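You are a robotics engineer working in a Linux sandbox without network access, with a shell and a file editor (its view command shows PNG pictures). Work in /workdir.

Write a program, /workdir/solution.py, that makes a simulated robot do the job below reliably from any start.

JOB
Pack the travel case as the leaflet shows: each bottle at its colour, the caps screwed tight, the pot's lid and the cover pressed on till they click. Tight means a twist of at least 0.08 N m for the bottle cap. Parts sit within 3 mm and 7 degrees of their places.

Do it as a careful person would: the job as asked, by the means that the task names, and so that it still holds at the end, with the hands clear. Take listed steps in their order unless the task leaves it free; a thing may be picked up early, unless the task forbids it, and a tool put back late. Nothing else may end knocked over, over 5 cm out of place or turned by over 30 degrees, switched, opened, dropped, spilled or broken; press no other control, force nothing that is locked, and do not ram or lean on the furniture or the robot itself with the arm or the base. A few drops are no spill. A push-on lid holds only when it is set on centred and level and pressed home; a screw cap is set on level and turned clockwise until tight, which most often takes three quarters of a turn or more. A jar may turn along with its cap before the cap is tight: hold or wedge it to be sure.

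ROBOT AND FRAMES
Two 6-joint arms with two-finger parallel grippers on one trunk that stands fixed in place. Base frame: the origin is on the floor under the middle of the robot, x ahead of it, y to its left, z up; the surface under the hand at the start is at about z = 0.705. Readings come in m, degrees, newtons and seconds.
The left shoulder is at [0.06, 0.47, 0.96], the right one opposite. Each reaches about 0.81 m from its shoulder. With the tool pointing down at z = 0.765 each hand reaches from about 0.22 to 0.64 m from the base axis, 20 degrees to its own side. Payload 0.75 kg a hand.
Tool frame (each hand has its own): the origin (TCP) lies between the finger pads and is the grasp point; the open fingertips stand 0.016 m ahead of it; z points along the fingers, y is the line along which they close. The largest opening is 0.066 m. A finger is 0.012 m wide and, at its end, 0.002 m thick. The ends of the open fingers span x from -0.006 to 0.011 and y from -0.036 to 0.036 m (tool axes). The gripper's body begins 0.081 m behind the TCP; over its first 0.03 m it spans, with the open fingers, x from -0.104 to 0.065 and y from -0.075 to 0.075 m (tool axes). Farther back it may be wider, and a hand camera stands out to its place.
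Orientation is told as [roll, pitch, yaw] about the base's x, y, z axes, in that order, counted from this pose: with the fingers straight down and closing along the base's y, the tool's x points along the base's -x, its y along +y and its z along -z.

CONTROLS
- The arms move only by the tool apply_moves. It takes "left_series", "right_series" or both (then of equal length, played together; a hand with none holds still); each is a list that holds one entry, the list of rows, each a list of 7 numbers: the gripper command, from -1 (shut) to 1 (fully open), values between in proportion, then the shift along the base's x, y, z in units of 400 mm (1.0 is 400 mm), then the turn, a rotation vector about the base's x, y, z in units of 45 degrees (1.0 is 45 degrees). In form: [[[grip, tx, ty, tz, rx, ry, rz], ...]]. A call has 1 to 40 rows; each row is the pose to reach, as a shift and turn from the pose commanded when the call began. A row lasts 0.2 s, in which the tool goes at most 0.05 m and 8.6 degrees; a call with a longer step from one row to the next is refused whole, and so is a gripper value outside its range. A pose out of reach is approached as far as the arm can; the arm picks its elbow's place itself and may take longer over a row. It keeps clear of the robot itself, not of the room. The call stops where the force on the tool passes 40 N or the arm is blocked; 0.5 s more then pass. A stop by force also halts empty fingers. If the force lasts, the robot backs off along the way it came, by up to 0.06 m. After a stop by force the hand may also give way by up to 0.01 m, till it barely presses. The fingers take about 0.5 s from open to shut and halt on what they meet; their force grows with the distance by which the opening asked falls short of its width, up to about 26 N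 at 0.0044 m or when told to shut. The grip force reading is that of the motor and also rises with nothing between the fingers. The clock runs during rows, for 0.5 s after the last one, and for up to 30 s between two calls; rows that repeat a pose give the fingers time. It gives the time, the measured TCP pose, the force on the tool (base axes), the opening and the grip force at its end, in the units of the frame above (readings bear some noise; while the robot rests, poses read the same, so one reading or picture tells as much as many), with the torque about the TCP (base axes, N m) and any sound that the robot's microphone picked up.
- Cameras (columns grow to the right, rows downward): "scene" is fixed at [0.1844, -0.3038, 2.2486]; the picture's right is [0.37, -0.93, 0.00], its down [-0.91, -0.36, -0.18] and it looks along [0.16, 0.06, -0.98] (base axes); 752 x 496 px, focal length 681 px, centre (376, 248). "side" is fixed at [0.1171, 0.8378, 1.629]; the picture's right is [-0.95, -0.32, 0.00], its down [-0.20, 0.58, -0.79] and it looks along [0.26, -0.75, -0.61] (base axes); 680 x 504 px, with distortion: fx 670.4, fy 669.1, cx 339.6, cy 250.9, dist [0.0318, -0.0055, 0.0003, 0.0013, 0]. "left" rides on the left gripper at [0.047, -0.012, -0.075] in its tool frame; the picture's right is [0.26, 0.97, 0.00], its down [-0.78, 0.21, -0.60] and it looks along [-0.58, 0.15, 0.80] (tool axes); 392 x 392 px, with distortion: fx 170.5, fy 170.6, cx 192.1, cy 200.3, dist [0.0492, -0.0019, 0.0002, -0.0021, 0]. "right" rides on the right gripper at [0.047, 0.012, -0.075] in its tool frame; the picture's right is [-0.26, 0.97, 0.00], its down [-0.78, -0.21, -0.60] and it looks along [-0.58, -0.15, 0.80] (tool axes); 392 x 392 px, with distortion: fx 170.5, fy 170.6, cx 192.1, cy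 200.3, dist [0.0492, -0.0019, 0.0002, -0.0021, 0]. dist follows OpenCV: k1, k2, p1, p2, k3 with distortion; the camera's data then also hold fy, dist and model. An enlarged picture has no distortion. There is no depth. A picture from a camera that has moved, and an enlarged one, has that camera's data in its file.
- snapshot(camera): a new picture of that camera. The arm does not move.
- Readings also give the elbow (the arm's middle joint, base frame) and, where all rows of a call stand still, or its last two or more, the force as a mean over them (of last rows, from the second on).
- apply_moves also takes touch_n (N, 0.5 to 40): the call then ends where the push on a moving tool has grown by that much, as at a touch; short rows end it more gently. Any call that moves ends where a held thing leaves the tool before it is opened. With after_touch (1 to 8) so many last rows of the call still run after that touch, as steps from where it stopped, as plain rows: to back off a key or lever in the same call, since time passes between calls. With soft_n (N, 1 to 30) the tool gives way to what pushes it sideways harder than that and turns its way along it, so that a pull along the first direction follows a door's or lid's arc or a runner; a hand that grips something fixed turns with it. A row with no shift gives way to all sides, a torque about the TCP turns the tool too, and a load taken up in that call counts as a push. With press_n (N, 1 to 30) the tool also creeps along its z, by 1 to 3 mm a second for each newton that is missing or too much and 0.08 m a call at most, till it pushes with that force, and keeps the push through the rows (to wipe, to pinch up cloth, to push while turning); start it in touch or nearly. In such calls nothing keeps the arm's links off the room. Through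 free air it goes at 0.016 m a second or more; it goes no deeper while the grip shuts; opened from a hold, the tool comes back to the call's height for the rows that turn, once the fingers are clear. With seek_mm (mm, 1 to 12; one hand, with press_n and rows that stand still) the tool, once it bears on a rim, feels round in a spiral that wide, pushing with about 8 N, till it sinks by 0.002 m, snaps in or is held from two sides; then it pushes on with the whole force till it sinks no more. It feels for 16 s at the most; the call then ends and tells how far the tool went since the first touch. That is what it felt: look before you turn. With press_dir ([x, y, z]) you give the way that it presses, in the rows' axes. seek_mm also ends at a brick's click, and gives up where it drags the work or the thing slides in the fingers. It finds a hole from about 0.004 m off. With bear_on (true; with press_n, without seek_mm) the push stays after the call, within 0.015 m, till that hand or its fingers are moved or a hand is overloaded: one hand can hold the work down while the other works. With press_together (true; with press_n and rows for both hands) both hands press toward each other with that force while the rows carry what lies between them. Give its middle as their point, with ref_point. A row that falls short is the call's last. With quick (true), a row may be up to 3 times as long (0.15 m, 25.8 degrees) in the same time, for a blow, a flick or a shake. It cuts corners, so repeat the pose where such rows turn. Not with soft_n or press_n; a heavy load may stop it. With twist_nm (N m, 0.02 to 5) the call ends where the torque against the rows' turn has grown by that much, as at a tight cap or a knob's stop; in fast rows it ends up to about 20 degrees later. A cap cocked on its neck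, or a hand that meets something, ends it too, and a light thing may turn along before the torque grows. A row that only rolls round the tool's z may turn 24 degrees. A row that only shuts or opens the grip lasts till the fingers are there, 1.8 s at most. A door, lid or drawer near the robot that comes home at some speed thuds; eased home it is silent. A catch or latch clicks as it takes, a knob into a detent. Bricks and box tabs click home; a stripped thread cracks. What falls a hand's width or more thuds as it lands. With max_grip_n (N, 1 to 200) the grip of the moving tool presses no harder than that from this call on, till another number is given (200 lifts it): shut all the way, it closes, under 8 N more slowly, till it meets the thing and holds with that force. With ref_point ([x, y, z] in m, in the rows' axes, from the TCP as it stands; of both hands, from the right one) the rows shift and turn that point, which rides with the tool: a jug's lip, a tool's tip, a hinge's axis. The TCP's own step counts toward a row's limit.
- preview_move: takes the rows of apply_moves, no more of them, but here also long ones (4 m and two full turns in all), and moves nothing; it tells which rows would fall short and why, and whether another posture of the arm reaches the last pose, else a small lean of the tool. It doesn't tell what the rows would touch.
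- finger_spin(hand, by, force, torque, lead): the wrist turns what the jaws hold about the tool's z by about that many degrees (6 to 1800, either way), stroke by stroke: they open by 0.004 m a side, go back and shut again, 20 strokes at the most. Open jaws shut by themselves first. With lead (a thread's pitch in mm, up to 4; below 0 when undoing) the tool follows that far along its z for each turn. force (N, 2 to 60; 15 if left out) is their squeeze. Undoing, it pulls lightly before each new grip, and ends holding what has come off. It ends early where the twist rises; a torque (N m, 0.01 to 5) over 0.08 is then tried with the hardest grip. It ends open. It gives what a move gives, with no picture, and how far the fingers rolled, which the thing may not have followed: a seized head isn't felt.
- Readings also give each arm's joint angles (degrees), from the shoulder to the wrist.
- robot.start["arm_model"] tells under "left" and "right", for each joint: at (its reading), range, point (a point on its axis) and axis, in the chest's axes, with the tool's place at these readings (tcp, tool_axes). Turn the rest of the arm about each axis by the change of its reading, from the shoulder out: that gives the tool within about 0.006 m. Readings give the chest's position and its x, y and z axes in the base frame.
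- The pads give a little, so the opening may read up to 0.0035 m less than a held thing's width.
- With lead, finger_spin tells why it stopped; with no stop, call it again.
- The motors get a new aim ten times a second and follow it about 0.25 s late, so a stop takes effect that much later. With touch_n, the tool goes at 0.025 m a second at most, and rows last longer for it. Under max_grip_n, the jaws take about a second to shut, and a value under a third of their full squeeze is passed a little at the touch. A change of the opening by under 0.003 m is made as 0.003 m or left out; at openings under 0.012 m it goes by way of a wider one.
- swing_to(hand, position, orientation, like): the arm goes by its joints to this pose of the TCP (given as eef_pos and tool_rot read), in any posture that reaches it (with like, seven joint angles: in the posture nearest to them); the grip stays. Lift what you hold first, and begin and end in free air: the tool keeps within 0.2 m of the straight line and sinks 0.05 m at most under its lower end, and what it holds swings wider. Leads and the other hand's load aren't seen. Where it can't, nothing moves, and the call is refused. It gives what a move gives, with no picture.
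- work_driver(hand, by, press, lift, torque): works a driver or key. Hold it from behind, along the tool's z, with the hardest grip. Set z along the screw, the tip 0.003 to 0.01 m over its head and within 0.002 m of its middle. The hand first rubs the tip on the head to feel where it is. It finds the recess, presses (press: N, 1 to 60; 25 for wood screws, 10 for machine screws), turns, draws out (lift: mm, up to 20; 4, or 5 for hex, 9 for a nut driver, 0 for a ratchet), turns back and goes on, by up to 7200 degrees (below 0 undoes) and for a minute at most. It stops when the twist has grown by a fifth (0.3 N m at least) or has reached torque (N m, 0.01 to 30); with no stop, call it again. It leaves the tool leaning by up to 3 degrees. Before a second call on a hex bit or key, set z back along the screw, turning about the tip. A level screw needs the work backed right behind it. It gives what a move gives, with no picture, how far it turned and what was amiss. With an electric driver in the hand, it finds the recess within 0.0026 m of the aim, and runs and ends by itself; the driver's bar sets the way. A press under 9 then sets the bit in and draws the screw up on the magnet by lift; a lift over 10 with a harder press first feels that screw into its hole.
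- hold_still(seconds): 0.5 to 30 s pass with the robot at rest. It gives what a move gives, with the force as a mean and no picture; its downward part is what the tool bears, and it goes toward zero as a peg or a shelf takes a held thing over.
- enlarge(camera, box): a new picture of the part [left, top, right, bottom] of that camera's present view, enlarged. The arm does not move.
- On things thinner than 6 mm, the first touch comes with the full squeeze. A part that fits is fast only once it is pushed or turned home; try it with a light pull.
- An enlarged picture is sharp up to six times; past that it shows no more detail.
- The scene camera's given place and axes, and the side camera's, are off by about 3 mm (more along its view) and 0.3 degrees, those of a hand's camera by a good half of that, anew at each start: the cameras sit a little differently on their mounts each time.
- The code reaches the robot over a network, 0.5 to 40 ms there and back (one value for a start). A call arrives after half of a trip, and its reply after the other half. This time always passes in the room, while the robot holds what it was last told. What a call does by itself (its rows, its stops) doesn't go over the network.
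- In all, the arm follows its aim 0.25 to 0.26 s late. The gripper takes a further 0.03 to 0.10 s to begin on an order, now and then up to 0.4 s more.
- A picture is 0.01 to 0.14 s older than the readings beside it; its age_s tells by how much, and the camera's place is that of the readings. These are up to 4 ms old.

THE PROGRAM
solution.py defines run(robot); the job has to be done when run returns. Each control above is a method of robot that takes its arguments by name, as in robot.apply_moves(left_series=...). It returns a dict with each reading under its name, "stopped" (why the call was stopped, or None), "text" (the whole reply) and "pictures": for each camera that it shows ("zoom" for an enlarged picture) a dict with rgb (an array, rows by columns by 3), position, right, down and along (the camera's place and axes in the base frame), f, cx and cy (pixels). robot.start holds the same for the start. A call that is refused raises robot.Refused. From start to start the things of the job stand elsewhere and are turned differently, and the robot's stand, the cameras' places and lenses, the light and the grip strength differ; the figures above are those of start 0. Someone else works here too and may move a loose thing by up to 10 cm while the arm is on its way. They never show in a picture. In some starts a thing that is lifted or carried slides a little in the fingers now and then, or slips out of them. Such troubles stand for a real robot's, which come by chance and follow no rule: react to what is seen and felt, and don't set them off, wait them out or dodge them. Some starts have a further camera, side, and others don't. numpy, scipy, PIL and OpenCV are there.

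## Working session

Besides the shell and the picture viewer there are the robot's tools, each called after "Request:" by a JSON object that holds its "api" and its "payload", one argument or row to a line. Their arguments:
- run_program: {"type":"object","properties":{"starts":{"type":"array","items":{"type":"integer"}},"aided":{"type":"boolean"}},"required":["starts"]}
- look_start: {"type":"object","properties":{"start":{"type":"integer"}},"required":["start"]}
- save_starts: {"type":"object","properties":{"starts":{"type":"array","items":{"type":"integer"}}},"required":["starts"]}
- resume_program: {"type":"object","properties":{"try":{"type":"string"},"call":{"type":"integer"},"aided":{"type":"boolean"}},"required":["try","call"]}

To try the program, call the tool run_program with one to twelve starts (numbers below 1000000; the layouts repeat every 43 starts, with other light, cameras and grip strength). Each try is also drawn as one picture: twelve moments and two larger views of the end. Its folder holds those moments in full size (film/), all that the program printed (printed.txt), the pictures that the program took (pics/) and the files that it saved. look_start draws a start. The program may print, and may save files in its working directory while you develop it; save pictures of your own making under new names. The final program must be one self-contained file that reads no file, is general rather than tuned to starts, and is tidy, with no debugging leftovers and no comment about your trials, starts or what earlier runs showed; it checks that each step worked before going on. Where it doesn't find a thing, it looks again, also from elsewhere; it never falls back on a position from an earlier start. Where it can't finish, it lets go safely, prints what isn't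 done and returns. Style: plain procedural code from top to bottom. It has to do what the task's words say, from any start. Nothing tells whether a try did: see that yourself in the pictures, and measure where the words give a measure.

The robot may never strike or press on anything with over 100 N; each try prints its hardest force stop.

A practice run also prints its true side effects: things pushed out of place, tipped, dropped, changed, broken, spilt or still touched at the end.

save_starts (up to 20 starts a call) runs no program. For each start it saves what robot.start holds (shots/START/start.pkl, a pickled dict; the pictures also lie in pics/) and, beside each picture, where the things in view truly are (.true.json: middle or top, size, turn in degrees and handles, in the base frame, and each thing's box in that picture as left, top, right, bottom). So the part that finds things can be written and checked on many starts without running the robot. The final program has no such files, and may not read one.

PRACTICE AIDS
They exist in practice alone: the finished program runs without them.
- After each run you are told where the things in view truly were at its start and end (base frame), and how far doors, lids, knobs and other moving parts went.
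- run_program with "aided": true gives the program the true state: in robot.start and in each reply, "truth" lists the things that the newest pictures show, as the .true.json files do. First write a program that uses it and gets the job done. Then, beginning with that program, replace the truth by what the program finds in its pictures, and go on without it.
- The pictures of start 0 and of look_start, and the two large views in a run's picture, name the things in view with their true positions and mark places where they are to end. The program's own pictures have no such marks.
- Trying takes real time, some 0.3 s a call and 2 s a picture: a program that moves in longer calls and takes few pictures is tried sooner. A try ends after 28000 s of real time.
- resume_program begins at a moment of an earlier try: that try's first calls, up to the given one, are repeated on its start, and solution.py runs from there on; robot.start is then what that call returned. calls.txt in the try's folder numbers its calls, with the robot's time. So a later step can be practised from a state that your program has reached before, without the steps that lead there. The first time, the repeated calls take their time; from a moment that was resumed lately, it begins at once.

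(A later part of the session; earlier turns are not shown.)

```bash
cd /workdir; cat src/w_main.py
```

```text
# ---------------------------------------------------------------- the job

def wake(robot):
    world.robot, world.things = robot, {"deck": new_thing("deck", None, [0, 0, 0.835], LEVEL)}
    world.arms = {name: Record(name=name, side=side, shoulder=np.array([0.06, 0.47 * side, 0.96]),
                               signs=np.array([-side, 1, 1, -side, 1, -side]), error=np.zeros(9),
                               spread=ERROR_SPREAD, opening=FULL_OPEN, held=None)
                  for name, side in (("left", 1), ("right", -1))}
    take_reading(robot.start)
    world.scene_shift = np.zeros(3)    # correction of the scene camera's place
    world.refuted, world.failed = [], []    # poses of things that were not there, and of tools that brought no headway
    world.handled, world.fastened = set(), set()    # names of things once gripped, and of caps and lids made fast
    world.doubts, world.idle = [], 0    # what could not be made sure of, and the moves since the last headway
    world.cameras = {name: view_from(picture) for name, picture in robot.start["pictures"].items()}
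    for arm in world.arms.values():
        (p, R), view = tool(arm), world.cameras[arm.name]
        arm.mount = (view.p - p) @ R, R.T @ view.R
        lose_track(arm)


def to_do(names):
    return [name for name in names if name not in world.things or not world.things[name].packed]


def choose_move(names):
    """The next move towards packing one of these things: the name of what to move, and how."""
    if "case" not in world.things:
        raise Trouble("the case was not found")
    if to_do(STEPS[1]) and neck_reach(world.things["case"]) > SCREW_REACH + 0.008:
        move = plan_case()
        if move:
            return "case", move
    names = [name for name in names if name in world.things]
    for name in names:
        for swing in np.radians([0, 15, -15, 30, -30] if name == "cover" else [0]):
            move = plan(world.things[name], [seat(name)], [0], True, swing)
            if move:
                return name, move
    for name in names:
        other, move = plan_clearing(name)
        if move:
            return other, move
    for name in names:
        world.refuted.append(world.things.pop(name))
    raise Trouble("no way was found to the next thing")


def free_hands(name):
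    """Leaves both hands empty: a held thing goes back to its place or, failing that, straight down."""
    for arm in world.arms.values():
        try:
            put_back(name, arm)
        except (Trouble, world.robot.Refused) as trouble:
            log('  put back:', trouble)  #D
            if arm.held:
                p, R = tool(arm, arm.goal)
                lower(arm, p + (TABLE_Z - 0.01 - corners_of(held_pose(arm))[:, 2].min()) * UP, R, 0.006, 0)
                world.things.pop(name, None)
                let_go(arm)


def work():
    """Makes moves in the leaflet's order till all is packed, or till too many in a row bring no headway."""
    setbacks, fewest = dict.fromkeys([*KIT, None], 0), len(KIT)
    while to_do(sum(STEPS, [])) and world.idle < 14:
        name = None
        try:
            survey()
            save_state('round')  #D
            name, move = choose_move(sorted(next(filter(None, map(to_do, STEPS))), key=setbacks.get))
            log('MOVE', name, move.arm.name, move.last, move.width, 't%.0f' % world.reading['time_s'])  #D
            world.failed.append(move.start)
            take(name, move)
            world.failed[-1] = move.end
            (pack if move.last else set_down)(name, move)
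        except (Trouble, world.robot.Refused) as trouble:
            print("Setback:", trouble)
            log('TROUBLE', trouble)  #D
            setbacks[name] += 1
            free_hands(name)
        world.idle += 1
        if len(to_do(KIT)) < fewest:
            world.idle, world.failed, fewest = 0, [], len(to_do(KIT))


def run(robot):
    wake(robot)
    try:
        for arm in world.arms.values():
            park(arm)
        map_table()
        search_scene(list(KIT))
        for arm in world.arms.values():
            calibrate(arm)
            log(arm.name, np.degrees(arm.error[:6]), arm.error[6:] * 1000, arm.mount[0] * 1e3)  #D
            park(arm)
        work()
        for arm in world.arms.values():
            park(arm)
    except (Trouble, robot.Refused) as trouble:
        print("Stopped:", trouble)
    left = to_do(sum(STEPS, []))
    print("Not done: " + ", ".join(left) if left else "The case is packed.")
    for doubt in world.doubts:
        print("Unsure:", doubt)
```

```bash
cd /workdir; cat src/a_arm.py src/b_shapes.py
```

```text
"""Packs the travel case: bottles, caps, pot, lid, soap and cover, in the leaflet's order."""
from types import SimpleNamespace as Record

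import cv2
import numpy as np
from scipy.spatial import ConvexHull
from scipy.spatial.transform import Rotation

# ---------------------------------------------------------------- arm model

UP = np.array([0.0, 0.0, 1.0])
DOWN = np.diag([-1.0, 1.0, -1.0])
FLANGE = np.array([[0, 0, 1.0], [0, 1, 0], [-1, 0, 0]])
UPPER, UPPER_BEND = np.hypot(0.05955, 0.3), np.arctan2(0.05955, 0.3)
FORE, HAND = 0.3, 0.1997
LOW = np.radians([-170, -100, 24, -173, 10, -173])
HIGH = np.radians([170, 69.5, 170, 173, 122, 173])
SLACK = np.radians([0.11, 1.1, 0.33, 0.03, 0.1, 0.14])    # how far friction lets a joint trail
STIFFNESS = np.array([43.0, 265, 227, 11, 37, 11])          # N m per radian
FULL_OPEN = 0.066
PINCH = np.array([0.0, 0.0, 0.011])    # where the fingers hold a thing, in the tool's frame

world = Record(robot=None, reading=None, heard="", arms={}, things={})


class Trouble(Exception):
    """A step did not work out."""


def turn(vector):
    return Rotation.from_rotvec(vector).as_matrix()


def about(axis, angle):
    c, s = np.cos(angle), np.sin(angle)
    i, j = (axis + 1) % 3, (axis + 2) % 3
    R = np.eye(3)
    R[i, i], R[i, j], R[j, i], R[j, j] = c, -s, s, c
    return R


def turn_between(R0, R1):
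    return Rotation.from_matrix(R1 @ R0.T).as_rotvec()


def norm(vector):
    return np.linalg.norm(vector, axis=-1)


def chain(arm, q):
    """Tool position, tool axes, Jacobian and joint places of the ideal arm."""
    A = about(2, q[0])
    B = A @ about(1, q[1] + q[2] - np.pi / 2)
    C = B @ about(0, q[3])
    D = C @ about(1, q[4])
    R = D @ about(0, q[5]) @ FLANGE
    elbow = arm.shoulder + A @ about(1, q[1] + UPPER_BEND)[:, 2] * UPPER
    wrist = elbow + FORE * B[:, 0]
    p = wrist + HAND * R[:, 2]
    axes = np.array([UP, A[:, 1], A[:, 1], B[:, 0], C[:, 1], D[:, 0]])
    places = np.array([arm.shoulder, arm.shoulder, elbow, wrist, wrist, wrist])
    return p, R, np.hstack([np.cross(axes, p - places), axes]).T, places


def tool(arm, q=None):
    """The true pose of the tool at these joint readings (default: the present ones)."""
    p, R = chain(arm, (arm.q if q is None else q) + arm.error[:6])[:2]
    return p + arm.error[6:], R


def solve(arm, p, R):
    """The joint readings that give these true tool poses; nan where one is out of reach."""
    x, y, z = np.moveaxis(p - arm.error[6:] - HAND * R[..., 2] - arm.shoulder, -1, 0)
    bend = np.arccos(np.clip((x * x + y * y + z * z - UPPER ** 2 - FORE ** 2) / (2 * UPPER * FORE), -1, 1))
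    lean = np.arctan2(np.hypot(x, y), z) - np.arctan2(FORE * np.sin(bend), UPPER + FORE * np.cos(bend))
    waist = np.arctan2(y, x)
    c, s = np.cos(waist)[..., None], np.sin(waist)[..., None]
    outward, sideways = c * R[..., 0, :] + s * R[..., 1, :], c * R[..., 1, :] - s * R[..., 0, :]
    c, s = np.cos(lean + bend)[..., None], np.sin(lean + bend)[..., None]
    along, below = s * outward + c * R[..., 2, :], c * outward - s * R[..., 2, :]
    q = np.stack([waist, lean - UPPER_BEND, bend + UPPER_BEND, np.arctan2(sideways[..., 2], below[..., 2]),
                  np.arccos(np.clip(along[..., 2], -1, 1)), np.arctan2(along[..., 1], -along[..., 0])], -1)
    q -= arm.error[:6]
    return np.where(((q > LOW) & (q < HIGH)).all(-1, keepdims=True), q, np.nan)


def joints(arm, p, R):
    q = solve(arm, p, R)
    return None if np.isnan(q[0]) else q


def line(arm, start, end, gap=0.01):
    """Joint readings along the straight way between two tool poses, or None."""
    spin = turn_between(start[1], end[1])
    count = int(max(norm(end[0] - start[0]) / gap, norm(spin) / 0.1)) + 1
    way = [joints(arm, start[0] + (end[0] - start[0]) * s, turn(spin * s) @ start[1])
           for s in np.arange(count + 1) / count]
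    if any(q is None for q in way) or abs(np.diff(way, axis=0)).max() > 0.6:
        return None
    return way[1:]


# ---------------------------------------------------------------- moving

def take_reading(reading):
    """Keeps a reply; the coarse joint angles are sharpened with the finer tool position."""
    world.reading = reading
    world.heard += str(reading.get("heard") or "")
    for arm in world.arms.values():
        q = np.radians(np.delete(reading[arm.name + "_joint angles"], 2)) * arm.signs
        p, _, J, _ = chain(arm, q)
        J = J[:3]
        arm.q = q + J.T @ np.linalg.solve(J @ J.T + 0.004 * np.eye(3), reading[arm.name + "_eef_pos"] - p)
        arm.width = reading[arm.name + "_width"]
    return reading


def command_for(arm, q):
    """The joint command under which the arm rests at q: it makes up for sag, friction and push."""
    sag = np.radians([0, -0.8, 0.2, 0, -0.4, 0] + np.sin(q[1] + UPPER_BEND) * np.array([0, -0.85, -0.95, 0, 0.6, 0]))
    return q + sag + SLACK * arm.slack + arm.trim + arm.push


def play(arm, commands, pace=0.04, rest=0, **options):
    """Sends joint commands as rows. False if the robot stopped them or the arm fell short of them."""
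    steps = [arm.command]
    for q in commands:
        (p0, R0), (p1, R1) = chain(arm, steps[-1])[:2], chain(arm, q)[:2]
        spin = max(norm(turn_between(R0, R1)), abs(q - steps[-1]).max())
        steps += list(np.linspace(steps[-1], q, int(1.15 * max(norm(p1 - p0) / pace, spin / 0.15)) + 2)[1:])
    steps += steps[-1:] * rest
    grip = 2 * arm.opening / FULL_OPEN - 1
    for first in range(0, len(steps) - 1, 40):
        batch = steps[first:first + 41]
        (p0, R0), *poses = [chain(arm, q)[:2] for q in batch]
        rows = [[grip, *((p - p0) / 0.4), *(np.degrees(turn_between(R0, R)) / 45)] for p, R in poses]
        take_reading(world.robot.apply_moves(**{arm.name + "_series": [np.array(rows).tolist()]}, **options))
        arm.command = batch[-1]
        if world.reading["stopped"] or abs(arm.command - arm.push - arm.q).max() > 0.17:
            log('HALT', len(rows), np.degrees(arm.command), np.degrees(arm.q), [l[:300] for l in world.reading['text'].split('\n') if not l.startswith(('left', 'right', 'chest', 'time')) or 'short' in l]) if 'torque grew' not in str(world.reading['stopped']) else 0  #D
            lose_track(arm)
            return False
    return True


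def lose_track(arm):
    """After the robot has changed the command by itself, takes it to be where the arm rests."""
    arm.slack, arm.trim, arm.push = np.zeros((3, 6))
    arm.goal, arm.command, arm.tracked = arm.q, command_for(arm, arm.q), False


def regain_track(arm):
    """In free air, sets the command to a known pose close by."""
    if not arm.tracked:
        p, R = chain(arm, arm.command)[:2]
        take_reading(world.robot.swing_to(
            hand=arm.name, position=p.tolist(), like=list(world.reading[arm.name + "_joint angles"]),
            orientation=Rotation.from_matrix(R @ DOWN).as_euler("xyz", degrees=True).tolist()))
        arm.trim, arm.tracked = np.zeros(6), True


def follow(arm, way, **options):
    """Leads the joints through a list of readings, taking up each joint's slack as it turns round."""
    commands = []
    for q in way:
        before = arm.slack
        arm.slack = np.where(abs(q - arm.goal) > 5e-4, np.sign(q - arm.goal), before)
        if not commands and arm.slack[1] != before[1]:
            commands.append(command_for(arm, arm.goal))
        arm.goal = q
        commands.append(command_for(arm, q))
    return play(arm, commands, **options)


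def miss(arm):
    """By how much the tool misses its goal: shift and turn."""
    (p, R), (p1, R1) = tool(arm), tool(arm, arm.goal)
    return np.r_[p1 - p, turn_between(R, R1)]


def settle(arm, across=0.0006, height=0.0015, tilt=0.012, tries=10):
    """Corrects the arm, by the wrist where that will do, till its fingertips or what they hold are at the goal."""
    point = arm.hold[0] if arm.held else PINCH
    weight = 1 / np.array([across, across, height, tilt, tilt, tilt])
    for _ in range(tries):
        error, (_, R, J, _) = miss(arm), chain(arm, arm.q)
        error[:3] += np.cross(error[3:], R @ point)
        J[:3] += np.cross(J[3:].T, R @ point).T
        if norm(error[:2]) < across and abs(error[2]) < height and norm(error[3:]) < tilt:
            return
        J, error = J * weight[:, None], error * weight
        step = np.linalg.solve(J.T @ J + np.diag([150.0, 300, 100, 50, 50, 50]) ** 2, J.T @ error)
        wanted = abs(step) > np.radians([0.05, 0.08, 0.12, 0.1, 0.1, 0.2])
        arm.slack = np.where(wanted, np.sign(step), arm.slack)
        arm.trim = arm.trim + 0.85 * step
        play(arm, [command_for(arm, arm.goal)])


def set_opening(arm, opening, **options):
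    arm.opening = float(np.clip(opening, 0, FULL_OPEN))
    play(arm, [arm.command], rest=3, **options)


def set_push(arm, force, seconds=1.0):
    """Loads the soft joints so that a tool in touch pushes with this force and keeps its tilt."""
    arm.push = chain(arm, arm.q)[2][:3].T @ force / STIFFNESS
    return play(arm, list(np.linspace(arm.command, command_for(arm, arm.goal), int(seconds / 0.2) + 1)[1:]))

# ---------------------------------------------------------------- shapes
# A thing is a pose (origin: middle of its foot) and a few convex pieces.

TABLE_Z, BOARD_Z, CASE_TOP = 0.705, 0.711, 0.030


def ring(radius, z, count=32):
    angle = np.arange(count) * 2 * np.pi / count
    return np.c_[radius * np.cos(angle), radius * np.sin(angle), np.full(count, z)]


def plate(x0, x1, y0, y1, z):
    return np.array([[x0, y0, z], [x1, y0, z], [x1, y1, z], [x0, y1, z]])


def piece(*sections):
    corners = np.unique(np.vstack(sections), axis=0)
    hull = ConvexHull(corners)
    return Record(corners=corners, faces=corners[hull.simplices], planes=np.unique(hull.equations.round(7), axis=0))


def skin(pieces, gap):
    """Points about `gap` apart on the surface of the pieces."""
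    points = []
    for face in np.vstack([part.faces for part in pieces]):
        n = int(norm(face - np.roll(face, 1, 0)).max() / gap * 1.5) + 1
        points += [np.array([i, j, n - i - j]) @ face / n for i in range(n + 1) for j in range(n + 1 - i)]
    corners = np.vstack([part.corners for part in pieces])
    points = np.vstack([corners, points])
    keep = np.unique((points / gap).round(), axis=0, return_index=True)[1]
    return points[np.union1d(keep, np.arange(len(corners)))]


def block(half_x, half_y, z0, z1, bevel=0.0):
    return piece(*(plate(x - half_x, half_x - x, y - half_y, half_y - y, height)
                   for x, y, z in bevel * (1 - np.eye(3)) for height in (z0 + z, z1 - z)))


def drum(*profile):
    return piece(*(ring(radius, z) for radius, z in profile))


SHEET = np.array([[x, y, z] for x in (-0.21, 0.21) for y, z in ((-0.0965, 0), (0.0565, 0.265))])
SHAPES = {
    "board": [block(0.26, 0.16, -0.006, 0)],
    "case": [block(0.104, 0.028, 0, 0.018, 0.0006), block(0.1005, 0.0242, 0.014, CASE_TOP, 0.0006)],
    "bottle": [drum((0.015, 0), (0.016, 0.001), (0.016, 0.0607), (0.0122, 0.066)),
               drum((0.0084, 0.066), (0.0084, 0.0755), (0.0076, 0.078))],
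    "cap": [drum((0.0126, 0), (0.0126, 0.017), (0.0116, 0.018))],
    "pot": [drum((0.017, 0), (0.019, 0.002), (0.019, 0.028)), drum((0.016, 0.028), (0.016, 0.034), (0.0146, 0.036))],
    "lid": [drum((0.019, 0), (0.019, 0.0123), (0.0183, 0.013))],
    "soap": [block(0.011, 0.018, 0, 0.056, 0.0013)],
    "cover": [piece(plate(-0.104, 0.104, -0.028, 0.028, 0), block(0.104, 0.028, 0, 0.0823, 0.002).corners),
              block(0.025, 0.007, 0.082, 0.096, 0.002)],
    "leaflet": [piece(SHEET, plate(-0.21, 0.21, -0.0965, 0.0965, 0))],
    "deck": [block(0.17, 0.62, -0.07, 0)],
}
PLACES = {"pink": -0.079, "yellow": -0.041, "green": -0.003, "orange": 0.039, "purple": 0.080}

# The finger on the +y side with its inner face at y = 0: blade and mount.
FINGER = [piece(plate(-0.0018, 0.008, 0, 0.0019, 0.016), plate(-0.023, 0.0206, 0.0057, 0.0277, -0.045)),
          piece(plate(-0.023, 0.021, 0.005, 0.028, -0.043), plate(-0.026, 0.03, 0.002, 0.04, -0.056),
                plate(-0.026, 0.03, 0.002, 0.04, -0.081))]
# The gripper's rail, the bracket on either side of it and the wrist.
PALM = [piece(*(plate(-0.03, 0.035, -0.075, 0.075, z) for z in (-0.081, -0.108))),
        piece(*(plate(0.03, 0.066, -0.035, 0.035, z) for z in (-0.072, -0.112))),
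        piece(plate(-0.062, -0.06, -0.024, 0.024, -0.112), plate(-0.106, -0.102, -0.024, 0.024, -0.094),
              plate(-0.12, -0.03, -0.027, 0.027, -0.14)),
        block(0.032, 0.036, -0.23, -0.108)]
FINGER_SKIN, PALM_SKIN = np.vstack([skin(FINGER[:1], 0.006), skin(FINGER[1:], 0.015)]), skin(PALM, 0.018)
SKINS = {kind: skin(SHAPES[kind], 0.012) for kind in SHAPES if kind not in ("board", "leaflet", "deck")}


def new_thing(kind, colour, p, R):
    return Record(kind=kind, colour=colour, p=np.array(p, float), R=R, pieces=SHAPES[kind], packed=False)


def moved(thing, p, R):
    return Record(**{**vars(thing), "p": p, "R": R})


def fingers(p, R, width):
    """The two fingers of a tool at this pose, as things."""
    return [Record(kind="finger", colour="dark", p=p + side * R[:, 1] * width / 2, R=R * [1, side, 1], pieces=FINGER)
            for side in (1, -1)]


def placed(thing, points):
    return points @ thing.R.T + thing.p


def corners_of(thing, margin=0.0):
    corners = np.vstack([part.corners for part in thing.pieces])
    low, high = corners.min(0) - margin, corners.max(0) + margin
    return placed(thing, np.vstack([plate(low[0], high[0], low[1], high[1], z) for z in (low[2], high[2])]))


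def middle(thing):
    return corners_of(thing).mean(0)


def distance(thing, points):
    """How far the points lie outside the thing (below zero: inside)."""
    local = (points - thing.p) @ thing.R
    return np.min([(local @ part.planes[:, :3].T + part.planes[:, 3]).max(-1) for part in thing.pieces], axis=0)


def hides(thing, eye, points, margin):
    """Which points the thing, grown by the margin, hides from the eye."""
    start, rays = (eye - thing.p) @ thing.R, (points - eye) @ thing.R
    hidden = np.zeros(len(points), bool)
    for part in thing.pieces:
        rate = rays @ part.planes[:, :3].T
        crossing = (margin - part.planes[:, 3] - part.planes[:, :3] @ start) / (rate + 1e-12)
        enter = np.where(rate < 0, crossing, 0).max(1)
        hidden |= (enter < np.where(rate >= 0, crossing, 9).min(1)) & (enter < 1)
    return hidden



# ---------------------------------------------------------------- the map

KIT = {"case": ("case", "blue"), "cover": ("cover", "clear"), "pink bottle": ("bottle", "pink"),
       "yellow bottle": ("bottle", "yellow"), "green bottle": ("bottle", "green"), "soap": ("soap", "purple"),
       "lid": ("lid", "orange"), "pot": ("pot", "white"),
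       "pink cap": ("cap", "white"), "yellow cap": ("cap", "white"), "green cap": ("cap", "white")}
STEPS = [["pink bottle", "yellow bottle", "green bottle"], ["pink cap", "yellow cap", "green cap"],
         ["pot"], ["lid"], ["soap"], ["cover"]]
HOSTS = {"pink cap": "pink bottle", "yellow cap": "yellow bottle", "green cap": "green bottle", "lid": "pot"}
THREAD = 0.006    # how far a cap goes down as it is screwed on
# Over the board: the foot of a packed thing, where it first meets its place, and where it waits above it.
SEAT = {"bottle": 0.006, "cap": 0.072, "pot": 0.018, "lid": 0.046, "soap": 0.010, "cover": 0.018}
MOUTH = {"bottle": CASE_TOP, "cap": 0.084, "pot": CASE_TOP, "lid": 0.054, "soap": CASE_TOP, "cover": CASE_TOP}
HOVER = {"bottle": 0.055, "cap": 0.129, "pot": 0.055, "lid": 0.105, "soap": 0.055, "cover": 0.102}


def seat(name, case=None):
    """The thing of this name as it sits in the packed case."""
    case, (kind, colour) = case or world.things["case"], KIT[name]
    x = {"pot": PLACES["orange"], "cover": 0}.get(kind, PLACES.get(name.split()[0], PLACES.get(colour)))
    return new_thing(kind, colour, placed(case, np.array([x, 0, SEAT[kind]])), case.R)


def packed(name):
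    return Record(**{**vars(seat(name)), "packed": True})


def contents(thing):
    """What is packed in the thing, if it is the case."""
    return [seat(name, thing) for name, other in world.things.items() if other.packed and thing.kind == "case"]


def others_than(*things):
    """The map without these things and their contents."""
    case = any(thing and thing.kind == "case" for thing in things)
    return [t for t in world.things.values() if all(t is not thing for thing in things) and not (case and t.packed)]


def enter(name, thing):
    """Puts a thing on the map; what is packed goes along with the case."""
    world.things[name] = thing
    for other, content in list(world.things.items()) if name == "case" else ():
        if content.packed:
            world.things[other] = packed(other)
```

```bash
cd /workdir; cat src/i_handle.py
```

```text
# ---------------------------------------------------------------- handling

TIGHT = 0.10    # N m: the twist to be felt at a tight cap


def blockers(arm, thing):
    return others_than(thing, arm.held) + ([held_pose(arm)] if arm.held else [])


def look_at(arm, name, doubt):
    """Fits a mapped thing to what the hand's camera shows. Gives it and the share of its outline that fits."""
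    thing = world.things[name]
    view = close_up(arm.name, corners_of(thing, 0.006 + 1.5 * doubt))
    if view is None:
        return thing, 0
    found, share = fit_resting(view, thing, doubt, blockers(arm, thing))
    log('look', name, (middle(found) - middle(thing)) * 1e3, np.degrees(turn_between(thing.R, found.R)), '%.2f' % share); dump(name, view, [found], blockers(arm, thing))  #D
    return found, share


def confirm(arm, name):
    """Makes sure with the hand's camera that a thing lies as it is mapped, and refines that."""
    mapped = world.things[name]
    found, share = look_at(arm, name, 0.007 if name == "cover" else 0.005)
    if share < (0.6 if name in ("case", "cover") else 0.75):
        view = close_up(arm.name, corners_of(mapped, 0.06))
        other = view and search(arm.name, view, mapped, blockers(arm, mapped), (mark(mapped), 0.035))
        if other and other.share > share + 0.05:
            found, share = other, other.share
        log('searched', name, other and (other.share, (middle(other) - middle(mapped)) * 1e3))  #D
    if share < 0.45:
        if share > 0.25 and refutations(mapped):
            return    # it shows poorly from here, but has been found anew at this very place
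        world.refuted.append(world.things.pop(name))
        raise Trouble(f"the {name} is not where it was")
    enter(name, found)
    turned = norm(found.R[:, 2] - mapped.R[:, 2] if found.kind in ROUND else turn_between(mapped.R, found.R))
    if norm(middle(found) - middle(mapped)) > 0.012 or turned > 0.2:
        raise Trouble(f"the {name} lies otherwise than planned")


def check_grip(arm):
    if abs(arm.width - arm.gripped) > 0.003:
        raise Trouble(f"the {arm.held.kind} is not in the fingers as it should be")


def check_hold(arm):
    """Sees with the hand's camera how the thing sits in the fingers: it may have slid."""
    check_grip(arm)
    thing, (p, R) = held_pose(arm), tool(arm)
    view, pinch = close_up(arm.name, corners_of(thing, 0.008)), p + R @ PINCH
    others = [world.things["case"]] if thing.kind != "case" and "case" in world.things else []
    seen, share = refit(view, thing, spread_of([0.001, 0.0002, 0.001], [2, 1.5, 1], R), 0.003, others, pinch)
    log('held', thing.kind, (seen.p + seen.R @ thing.R.T @ (pinch - thing.p) - pinch) @ R * 1e3, np.degrees(turn_between(thing.R, seen.R) @ R), '%.2f' % share)  #D
    if share < 0.75:
        loose, down = spread_of([0.004, 0.0002, 0.004], [2, 8, 1], R), R[2, 1] * R[:, 1] - UP
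        trials = [shifted(thing, np.r_[slide * down, pitch * R[:, 1]], pinch)
                  for slide in (-0.005, 0, 0.005, 0.011) for pitch in (0, -0.2, 0.2)]
        other, better = max((refit(view, trial, loose, 0.004, others, pinch) for trial in trials), key=lambda fit: fit[1])
        if better > share + 0.15:
            seen, share = other, better
            log('SLID', (seen.p + seen.R @ thing.R.T @ (pinch - thing.p) - pinch) @ R * 1e3, np.degrees(turn_between(thing.R, seen.R) @ R), '%.2f' % share)  #D
    dump('held', view, [seen], others)  #D
    if share > 0.5:
        arm.hold = (seen.p - p) @ R, R.T @ seen.R


def shut_on(arm, thing, move):
    """Shuts the fingers on a thing: they set it straight and in the middle between them."""
    (p, R), planned = tool(arm), move.take[1].T
    pitch = np.arctan2(*(R.T @ thing.R[:, 2])[::2]) - np.arctan2(*planned[::2, 2])
    arm.hold = (thing.p - p) @ R * [1, 0, 1] - planned @ move.take[0] * [0, 1, 0], about(1, pitch) @ planned
    set_opening(arm, 0)
    state(arm, 'shut')  #D
    arm.held, arm.gripped = thing, move.width - 0.0015
    check_grip(arm)


def way_out(arm):
    """How far the held thing has to rise to come clear of the case."""
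    thing, case = held_pose(arm), world.things.get("case")
    if thing.kind == "case" or not case or distance(case, thing.p * [1, 1, 0] + BOARD_Z * UP) > 0.005:
        return 0
    return max(0, BOARD_Z + HOVER[thing.kind] - thing.p[2])


def take(name, move):
    """Grips a thing as planned and lifts it."""
    arm = move.arm

    def grip_pose():
        thing = swung(world.things[name], move.take, move.swing)
        return placed(thing, move.take[0]), thing.R @ move.take[1]

    p, R = grip_pose()
    openings = [min(move.width + extra, FULL_OPEN) for extra in (0.018, 0.013, 0.008)]
    others = others_than(world.things[name])
    set_opening(arm, next((w for w in openings if jaw_room(arm, p, R, LIFT, w, others) > 0.003), openings[-1]))
    travel(arm, joints(arm, p - BACK_OFF * R[:, 2], R))
    confirm(arm, name)
    p, R = grip_pose()
    glide(arm, p - 0.022 * R[:, 2], R)
    settle(arm, 0.001, 0.002, tries=3)
    glide(arm, p, R, 0.008)
    if norm(miss(arm)[:3]) > 0.007:
        raise Trouble(f"the fingers met something on their way to the {name}")
    settle(arm, tries=6)
    state(arm, 'at')  #D
    enter(name, swung(world.things[name], move.take, move.swing))
    shut_on(arm, world.things[name], move)
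    world.handled.add(name)
    world.refuted = [wrong for wrong in world.refuted if wrong.kind != arm.held.kind]
    rise(arm, max(LIFT, way_out(arm)))
    state(arm, 'lifted')  #D
    check_hold(arm)


def aim(arm, goal, R, height=0.0):
    """The tool pose, turned about as R, that holds the thing at this height over its goal."""
    axes = R @ arm.hold[1]
    if goal.kind in ROUND:
        R = turn(np.cross(axes[:, 2], goal.R[:, 2])) @ R
    else:
        side = np.sign(axes[:, 0] @ goal.R[:, 0])
        R = goal.R * [side, side, 1] @ arm.hold[1].T
    return goal.p + height * UP - R @ arm.hold[0], R


def carry(arm, p, R):
    travel(arm, joints(arm, p, R))
    check_hold(arm)


def lower(arm, p, R, step, tries=2):
    """Lowers the tool to a pose in steps, keeping it in line, till it bears on something. Gives the height left."""
    height = tool(arm, arm.goal)[0][2] - p[2]
    for height in np.linspace(height, 0, max(int(height / step), 0) + 2)[1:]:
        glide(arm, p + height * UP, R, 0.004)
        state(arm, 'low%.0f' % (height * 1e3))  #D
        if miss(arm)[2] < -0.0045:
            break
        settle(arm, height=0.01, tries=tries)
    return tool(arm)[0][2] - p[2]


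def ease(arm):
    """Takes the load off a tool that bears on something."""
    p, R = tool(arm, arm.goal)
    arm.push = np.zeros(6)
    glide(arm, np.r_[p[:2], tool(arm)[0][2]], R, 0.004)


def let_go(arm, watched=None):
    """Opens the fingers and draws them off gently. If a watched thing clings to them, they return and open wider."""
    ease(arm)
    arm.held, width = None, arm.width
    for extra in (0.009, 0.012, 0.015):
        set_opening(arm, width + extra)
        state(arm, 'open')  #D
        draw_back(arm, 0.02, 4)
        if not watched or look_at(arm, watched, 0.005)[1] > 0.5:
            break
        draw_back(arm, -0.02)
    draw_back(arm, BACK_OFF - 0.02)


def set_down(name, move):
    """Sets the held thing down on the board."""
    arm = move.arm
    carry(arm, *aim(arm, move.goal, move.put, LIFT))
    glide(arm, *aim(arm, move.goal, move.put, 0.01))
    settle(arm, 0.002, 0.002, tries=3)
    left = lower(arm, *aim(arm, move.goal, move.put, -0.008), 0.005, 0)
    check_grip(arm)
    if left > 0.02:
        raise Trouble(f"something is under the {name}")
    enter(name, grounded(moved(move.goal, held_pose(arm).p, move.goal.R)))
    let_go(arm)


def sight_cost(arm, p, R):
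    """How ill this tool pose suits a look along the whole case, past the fingers and the held thing."""
    q = joints(arm, p, R)
    if q is None:
        return np.inf
    view = moved(world.cameras[arm.name], p + R @ arm.mount[0], R @ arm.mount[1])
    middle_line = placed(world.things["case"], np.linspace([-0.1, 0, CASE_TOP], [0.1, 0, CASE_TOP], 20))
    seen = in_sight(view, middle_line, [held_pose(arm, q), *fingers(p, R, arm.width)], 0.005)
    return strain(arm, p[None], R[None], 0)[0] + 9 * (room_at(arm, q) < 0.02) - 8 * seen.mean()


def stands_beside(arm, p, R):
    """The best place on either side of the case to look at it from, with the cover in the hand."""
    stands = []
    for aside in (0.095, -0.145):
        places = [p + aside * arm.side * R[:, 1] + back * np.cross(UP, R[:, 1]) for back in np.linspace(-0.08, 0.08, 5)]
        stands.append(min((sight_cost(arm, place, R) + 12 * norm(place - p), *place) for place in places))
    log('stands', [(((np.array(s[1:]) - p) @ R * 100).round().tolist(), round(float(s[0]), 1)) for s in stands])  #D
    return [np.array(place) for cost, *place in stands if cost < 3 or cost == min(stands)[0]]


def sight_seat(name, move):
    """Carries the thing to where the hand's camera sees past it, and finds its place exactly."""
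    arm, kind, sightings = move.arm, KIT[name][0], []
    p, R = aim(arm, seat(name), move.put, HOVER[kind] - SEAT[kind])
    for stand in stands_beside(arm, p, R) if kind == "cover" else [p]:
        carry(arm, stand, R)
        case, share = look_at(arm, "case", 0.005)
        sightings += [case] * int(share > 0.45)
    if not sightings:
        raise Trouble("the case is not where it was")
    first, last = sightings[0], sightings[-1]
    enter("case", moved(first, (first.p + last.p) / 2, turn(turn_between(first.R, last.R) / 2) @ first.R))
    goal = seat(name)
    if name in HOSTS:
        host, share = look_at(arm, HOSTS[name], 0.002)
        if share > 0.5:
            goal.p[:2] = host.p[:2]
    return goal


def offers(goal, aside):
    """The poses in which a thing is offered to its place if it may be missing that by so much."""
    poses = [goal] if aside < 0.002 else []
    if aside and goal.kind == "cover":
        poses += [moved(goal, goal.p, about(2, side * aside / 0.1) @ goal.R) for side in (1, -1)]
    shifts = ring(aside, 0, round(aside / 0.00035)) if aside else []
    return poses + [moved(goal, placed(goal, shift), goal.R) for shift in shifts]


def insert(name, move):
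    """Lowers the held thing into its place, offering it anew a little aside as long as it bears on the rim."""
    arm, kind = move.arm, KIT[name][0]
    mouth, hover = MOUTH[kind] - SEAT[kind], HOVER[kind] - SEAT[kind]
    landing = THREAD if kind == "cap" else 0
    for aside in (0, 0.0013, 0.0026):
        goal = sight_seat(name, move)
        glide(arm, *aim(arm, goal, move.put, hover))
        for offer in offers(goal, aside):
            glide(arm, *aim(arm, offer, move.put, mouth + 0.005))
            settle(arm, 0.0005, tilt=0.006 if kind == "cover" else 0.012)
            state(arm, 'offer')  #D
            lower(arm, *aim(arm, offer, move.put, max(mouth - 0.008, landing)), 0.003)
            if miss(arm)[2] > -0.0045:
                lower(arm, *aim(arm, offer, move.put, landing - 0.006), 0.006, 1)
            check_hold(arm)
            height = held_pose(arm).p[2] - goal.p[2]
            log('HEIGHT', name, (offer.p - goal.p) @ goal.R * 1e3, np.degrees(turn_between(goal.R, offer.R))[2].round(1), '%.1f' % (height * 1e3), (held_pose(arm).p - goal.p)[:2] @ goal.R[:2, :2] * 1e3)  #D
            if height < min((mouth + landing) / 2, landing + 0.007):
                return goal
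        glide(arm, *aim(arm, goal, move.put, hover))
    raise Trouble(f"the {name} does not go into its place")


def press_home(arm):
    """Presses the held lid or cover harder and harder till it clicks."""
    for force in range(4, 33, 4):
        if "snap" not in world.heard:
            set_push(arm, -force * UP, 0.4)
            state(arm, 'push%d' % force)  #D
    if "snap" not in world.heard:
        raise Trouble(f"the {arm.held.kind} did not click")


def roll_to(arm, degrees, **options):
    """Turns the last joint alone. False if the robot stopped it."""
    return follow(arm, [np.r_[arm.goal[:5], np.radians(degrees)]], **options)


def regrip(move):
    """Opens the fingers round the cap, turns them back and takes it anew, upright and in the middle."""
    arm = move.arm
    ease(arm)
    cap = held_pose(arm)
    arm.held = None
    set_opening(arm, 0.031)
    roll_to(arm, -150)
    R = tool(arm, arm.goal)[1]
    glide(arm, cap.p + move.take[0][2] * UP, turn(np.cross(R[:, 2], -UP)) @ R, 0.004)
    settle(arm, height=0.001, tries=6)
    state(arm, 'back')  #D
    shut_on(arm, moved(cap, cap.p, LEVEL), move)
    check_hold(arm)


def screw(name, move, goal):
    """Runs the cap down under a light push, then tightens it under one that keeps the bottle from turning."""
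    arm, force = move.arm, 5
    for stroke in range(8):
        if stroke or abs(arm.hold[0][0]) > 0.002 or abs(arm.hold[1][0, 2]) > 0.05:
            regrip(move)
        ease(arm)
        rise(arm, -0.002, 0.004)
        set_push(arm, -force * UP, 0.6)
        state(arm, 'push')  #D
        tight = not roll_to(arm, 145, twist_nm=TIGHT)
        state(arm, 't%d/%.2f' % (np.degrees(arm.q[5]), np.degrees(arm.goal[5] - arm.q[5])))  #D
        check_hold(arm)
        down = held_pose(arm).p[2] - goal.p[2] < 0.0025
        log('STROKE', stroke, force, 'h%.1f' % ((held_pose(arm).p[2] - goal.p[2]) * 1e3), tight)  #D
        if down and tight and force >= 16:
            return
        if down and force == 19:
            world.doubts.append(f"the {name} is screwed down, but its twist was not felt")
            return
        if stroke and (down or stroke > 2) or down and tight:
            force = min(max(force + 3, 13), 19)
    raise Trouble(f"the {name} does not screw down")


def check_packed(arm, name):
    """Looks whether the thing has stayed in its place. If not, it comes off the map with what it is fastened to."""
    for way in (0, 0.03):
        if way:
            draw_back(arm, way)
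        case, share = look_at(arm, "case", 0.005)
        if share > 0.45:
            enter("case", case)
        found, share = look_at(arm, name, 0.004)
        if share > (0.8 if name == "soap" else 0.45) and norm(found.p - world.things[name].p) < 0.0045:
            return
    if name == "cover":
        world.doubts.append("the cover clicked, but was not seen well afterwards")
        return
    world.things.pop(name)
    world.things.pop(HOSTS.get(name), None)
    raise Trouble(f"the {name} has not stayed in its place")


def pack(name, move):
    """Puts the held thing into its place and makes it fast."""
    arm, kind = move.arm, KIT[name][0]
    world.heard = ""
    goal = insert(name, move)
    save_state('inserted ' + name)  #D
    if kind == "cap":
        screw(name, move, goal)
    elif kind in ("lid", "cover"):
        press_home(arm)
    world.fastened |= {name} & set(HOSTS)
    enter(name, moved(packed(name), np.r_[held_pose(arm).p[:2], goal.p[2]], goal.R))
    let_go(arm, name if kind == "cap" else None)
    for other in [name] + [other for other in world.fastened if HOSTS[other] == name]:
        enter(other, packed(other))
    check_packed(arm, name)


def put_back(name, arm):
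    """After a setback: sets a thing that is still held down where it came from, and frees the hand."""
    if arm.held and arm.width > arm.gripped / 2:
        thing, arm.gripped = arm.held, arm.width
        ease(arm)
        rise(arm, way_out(arm))
        set_down(name, Record(arm=arm, goal=thing, put=thing.R @ arm.hold[1].T))
    elif arm.held:
        world.refuted.append(world.things.pop(name))
        let_go(arm)
    elif tool(arm)[0][2] < BOARD_Z + 0.11:
        ease(arm)
        draw_back(arm)
```

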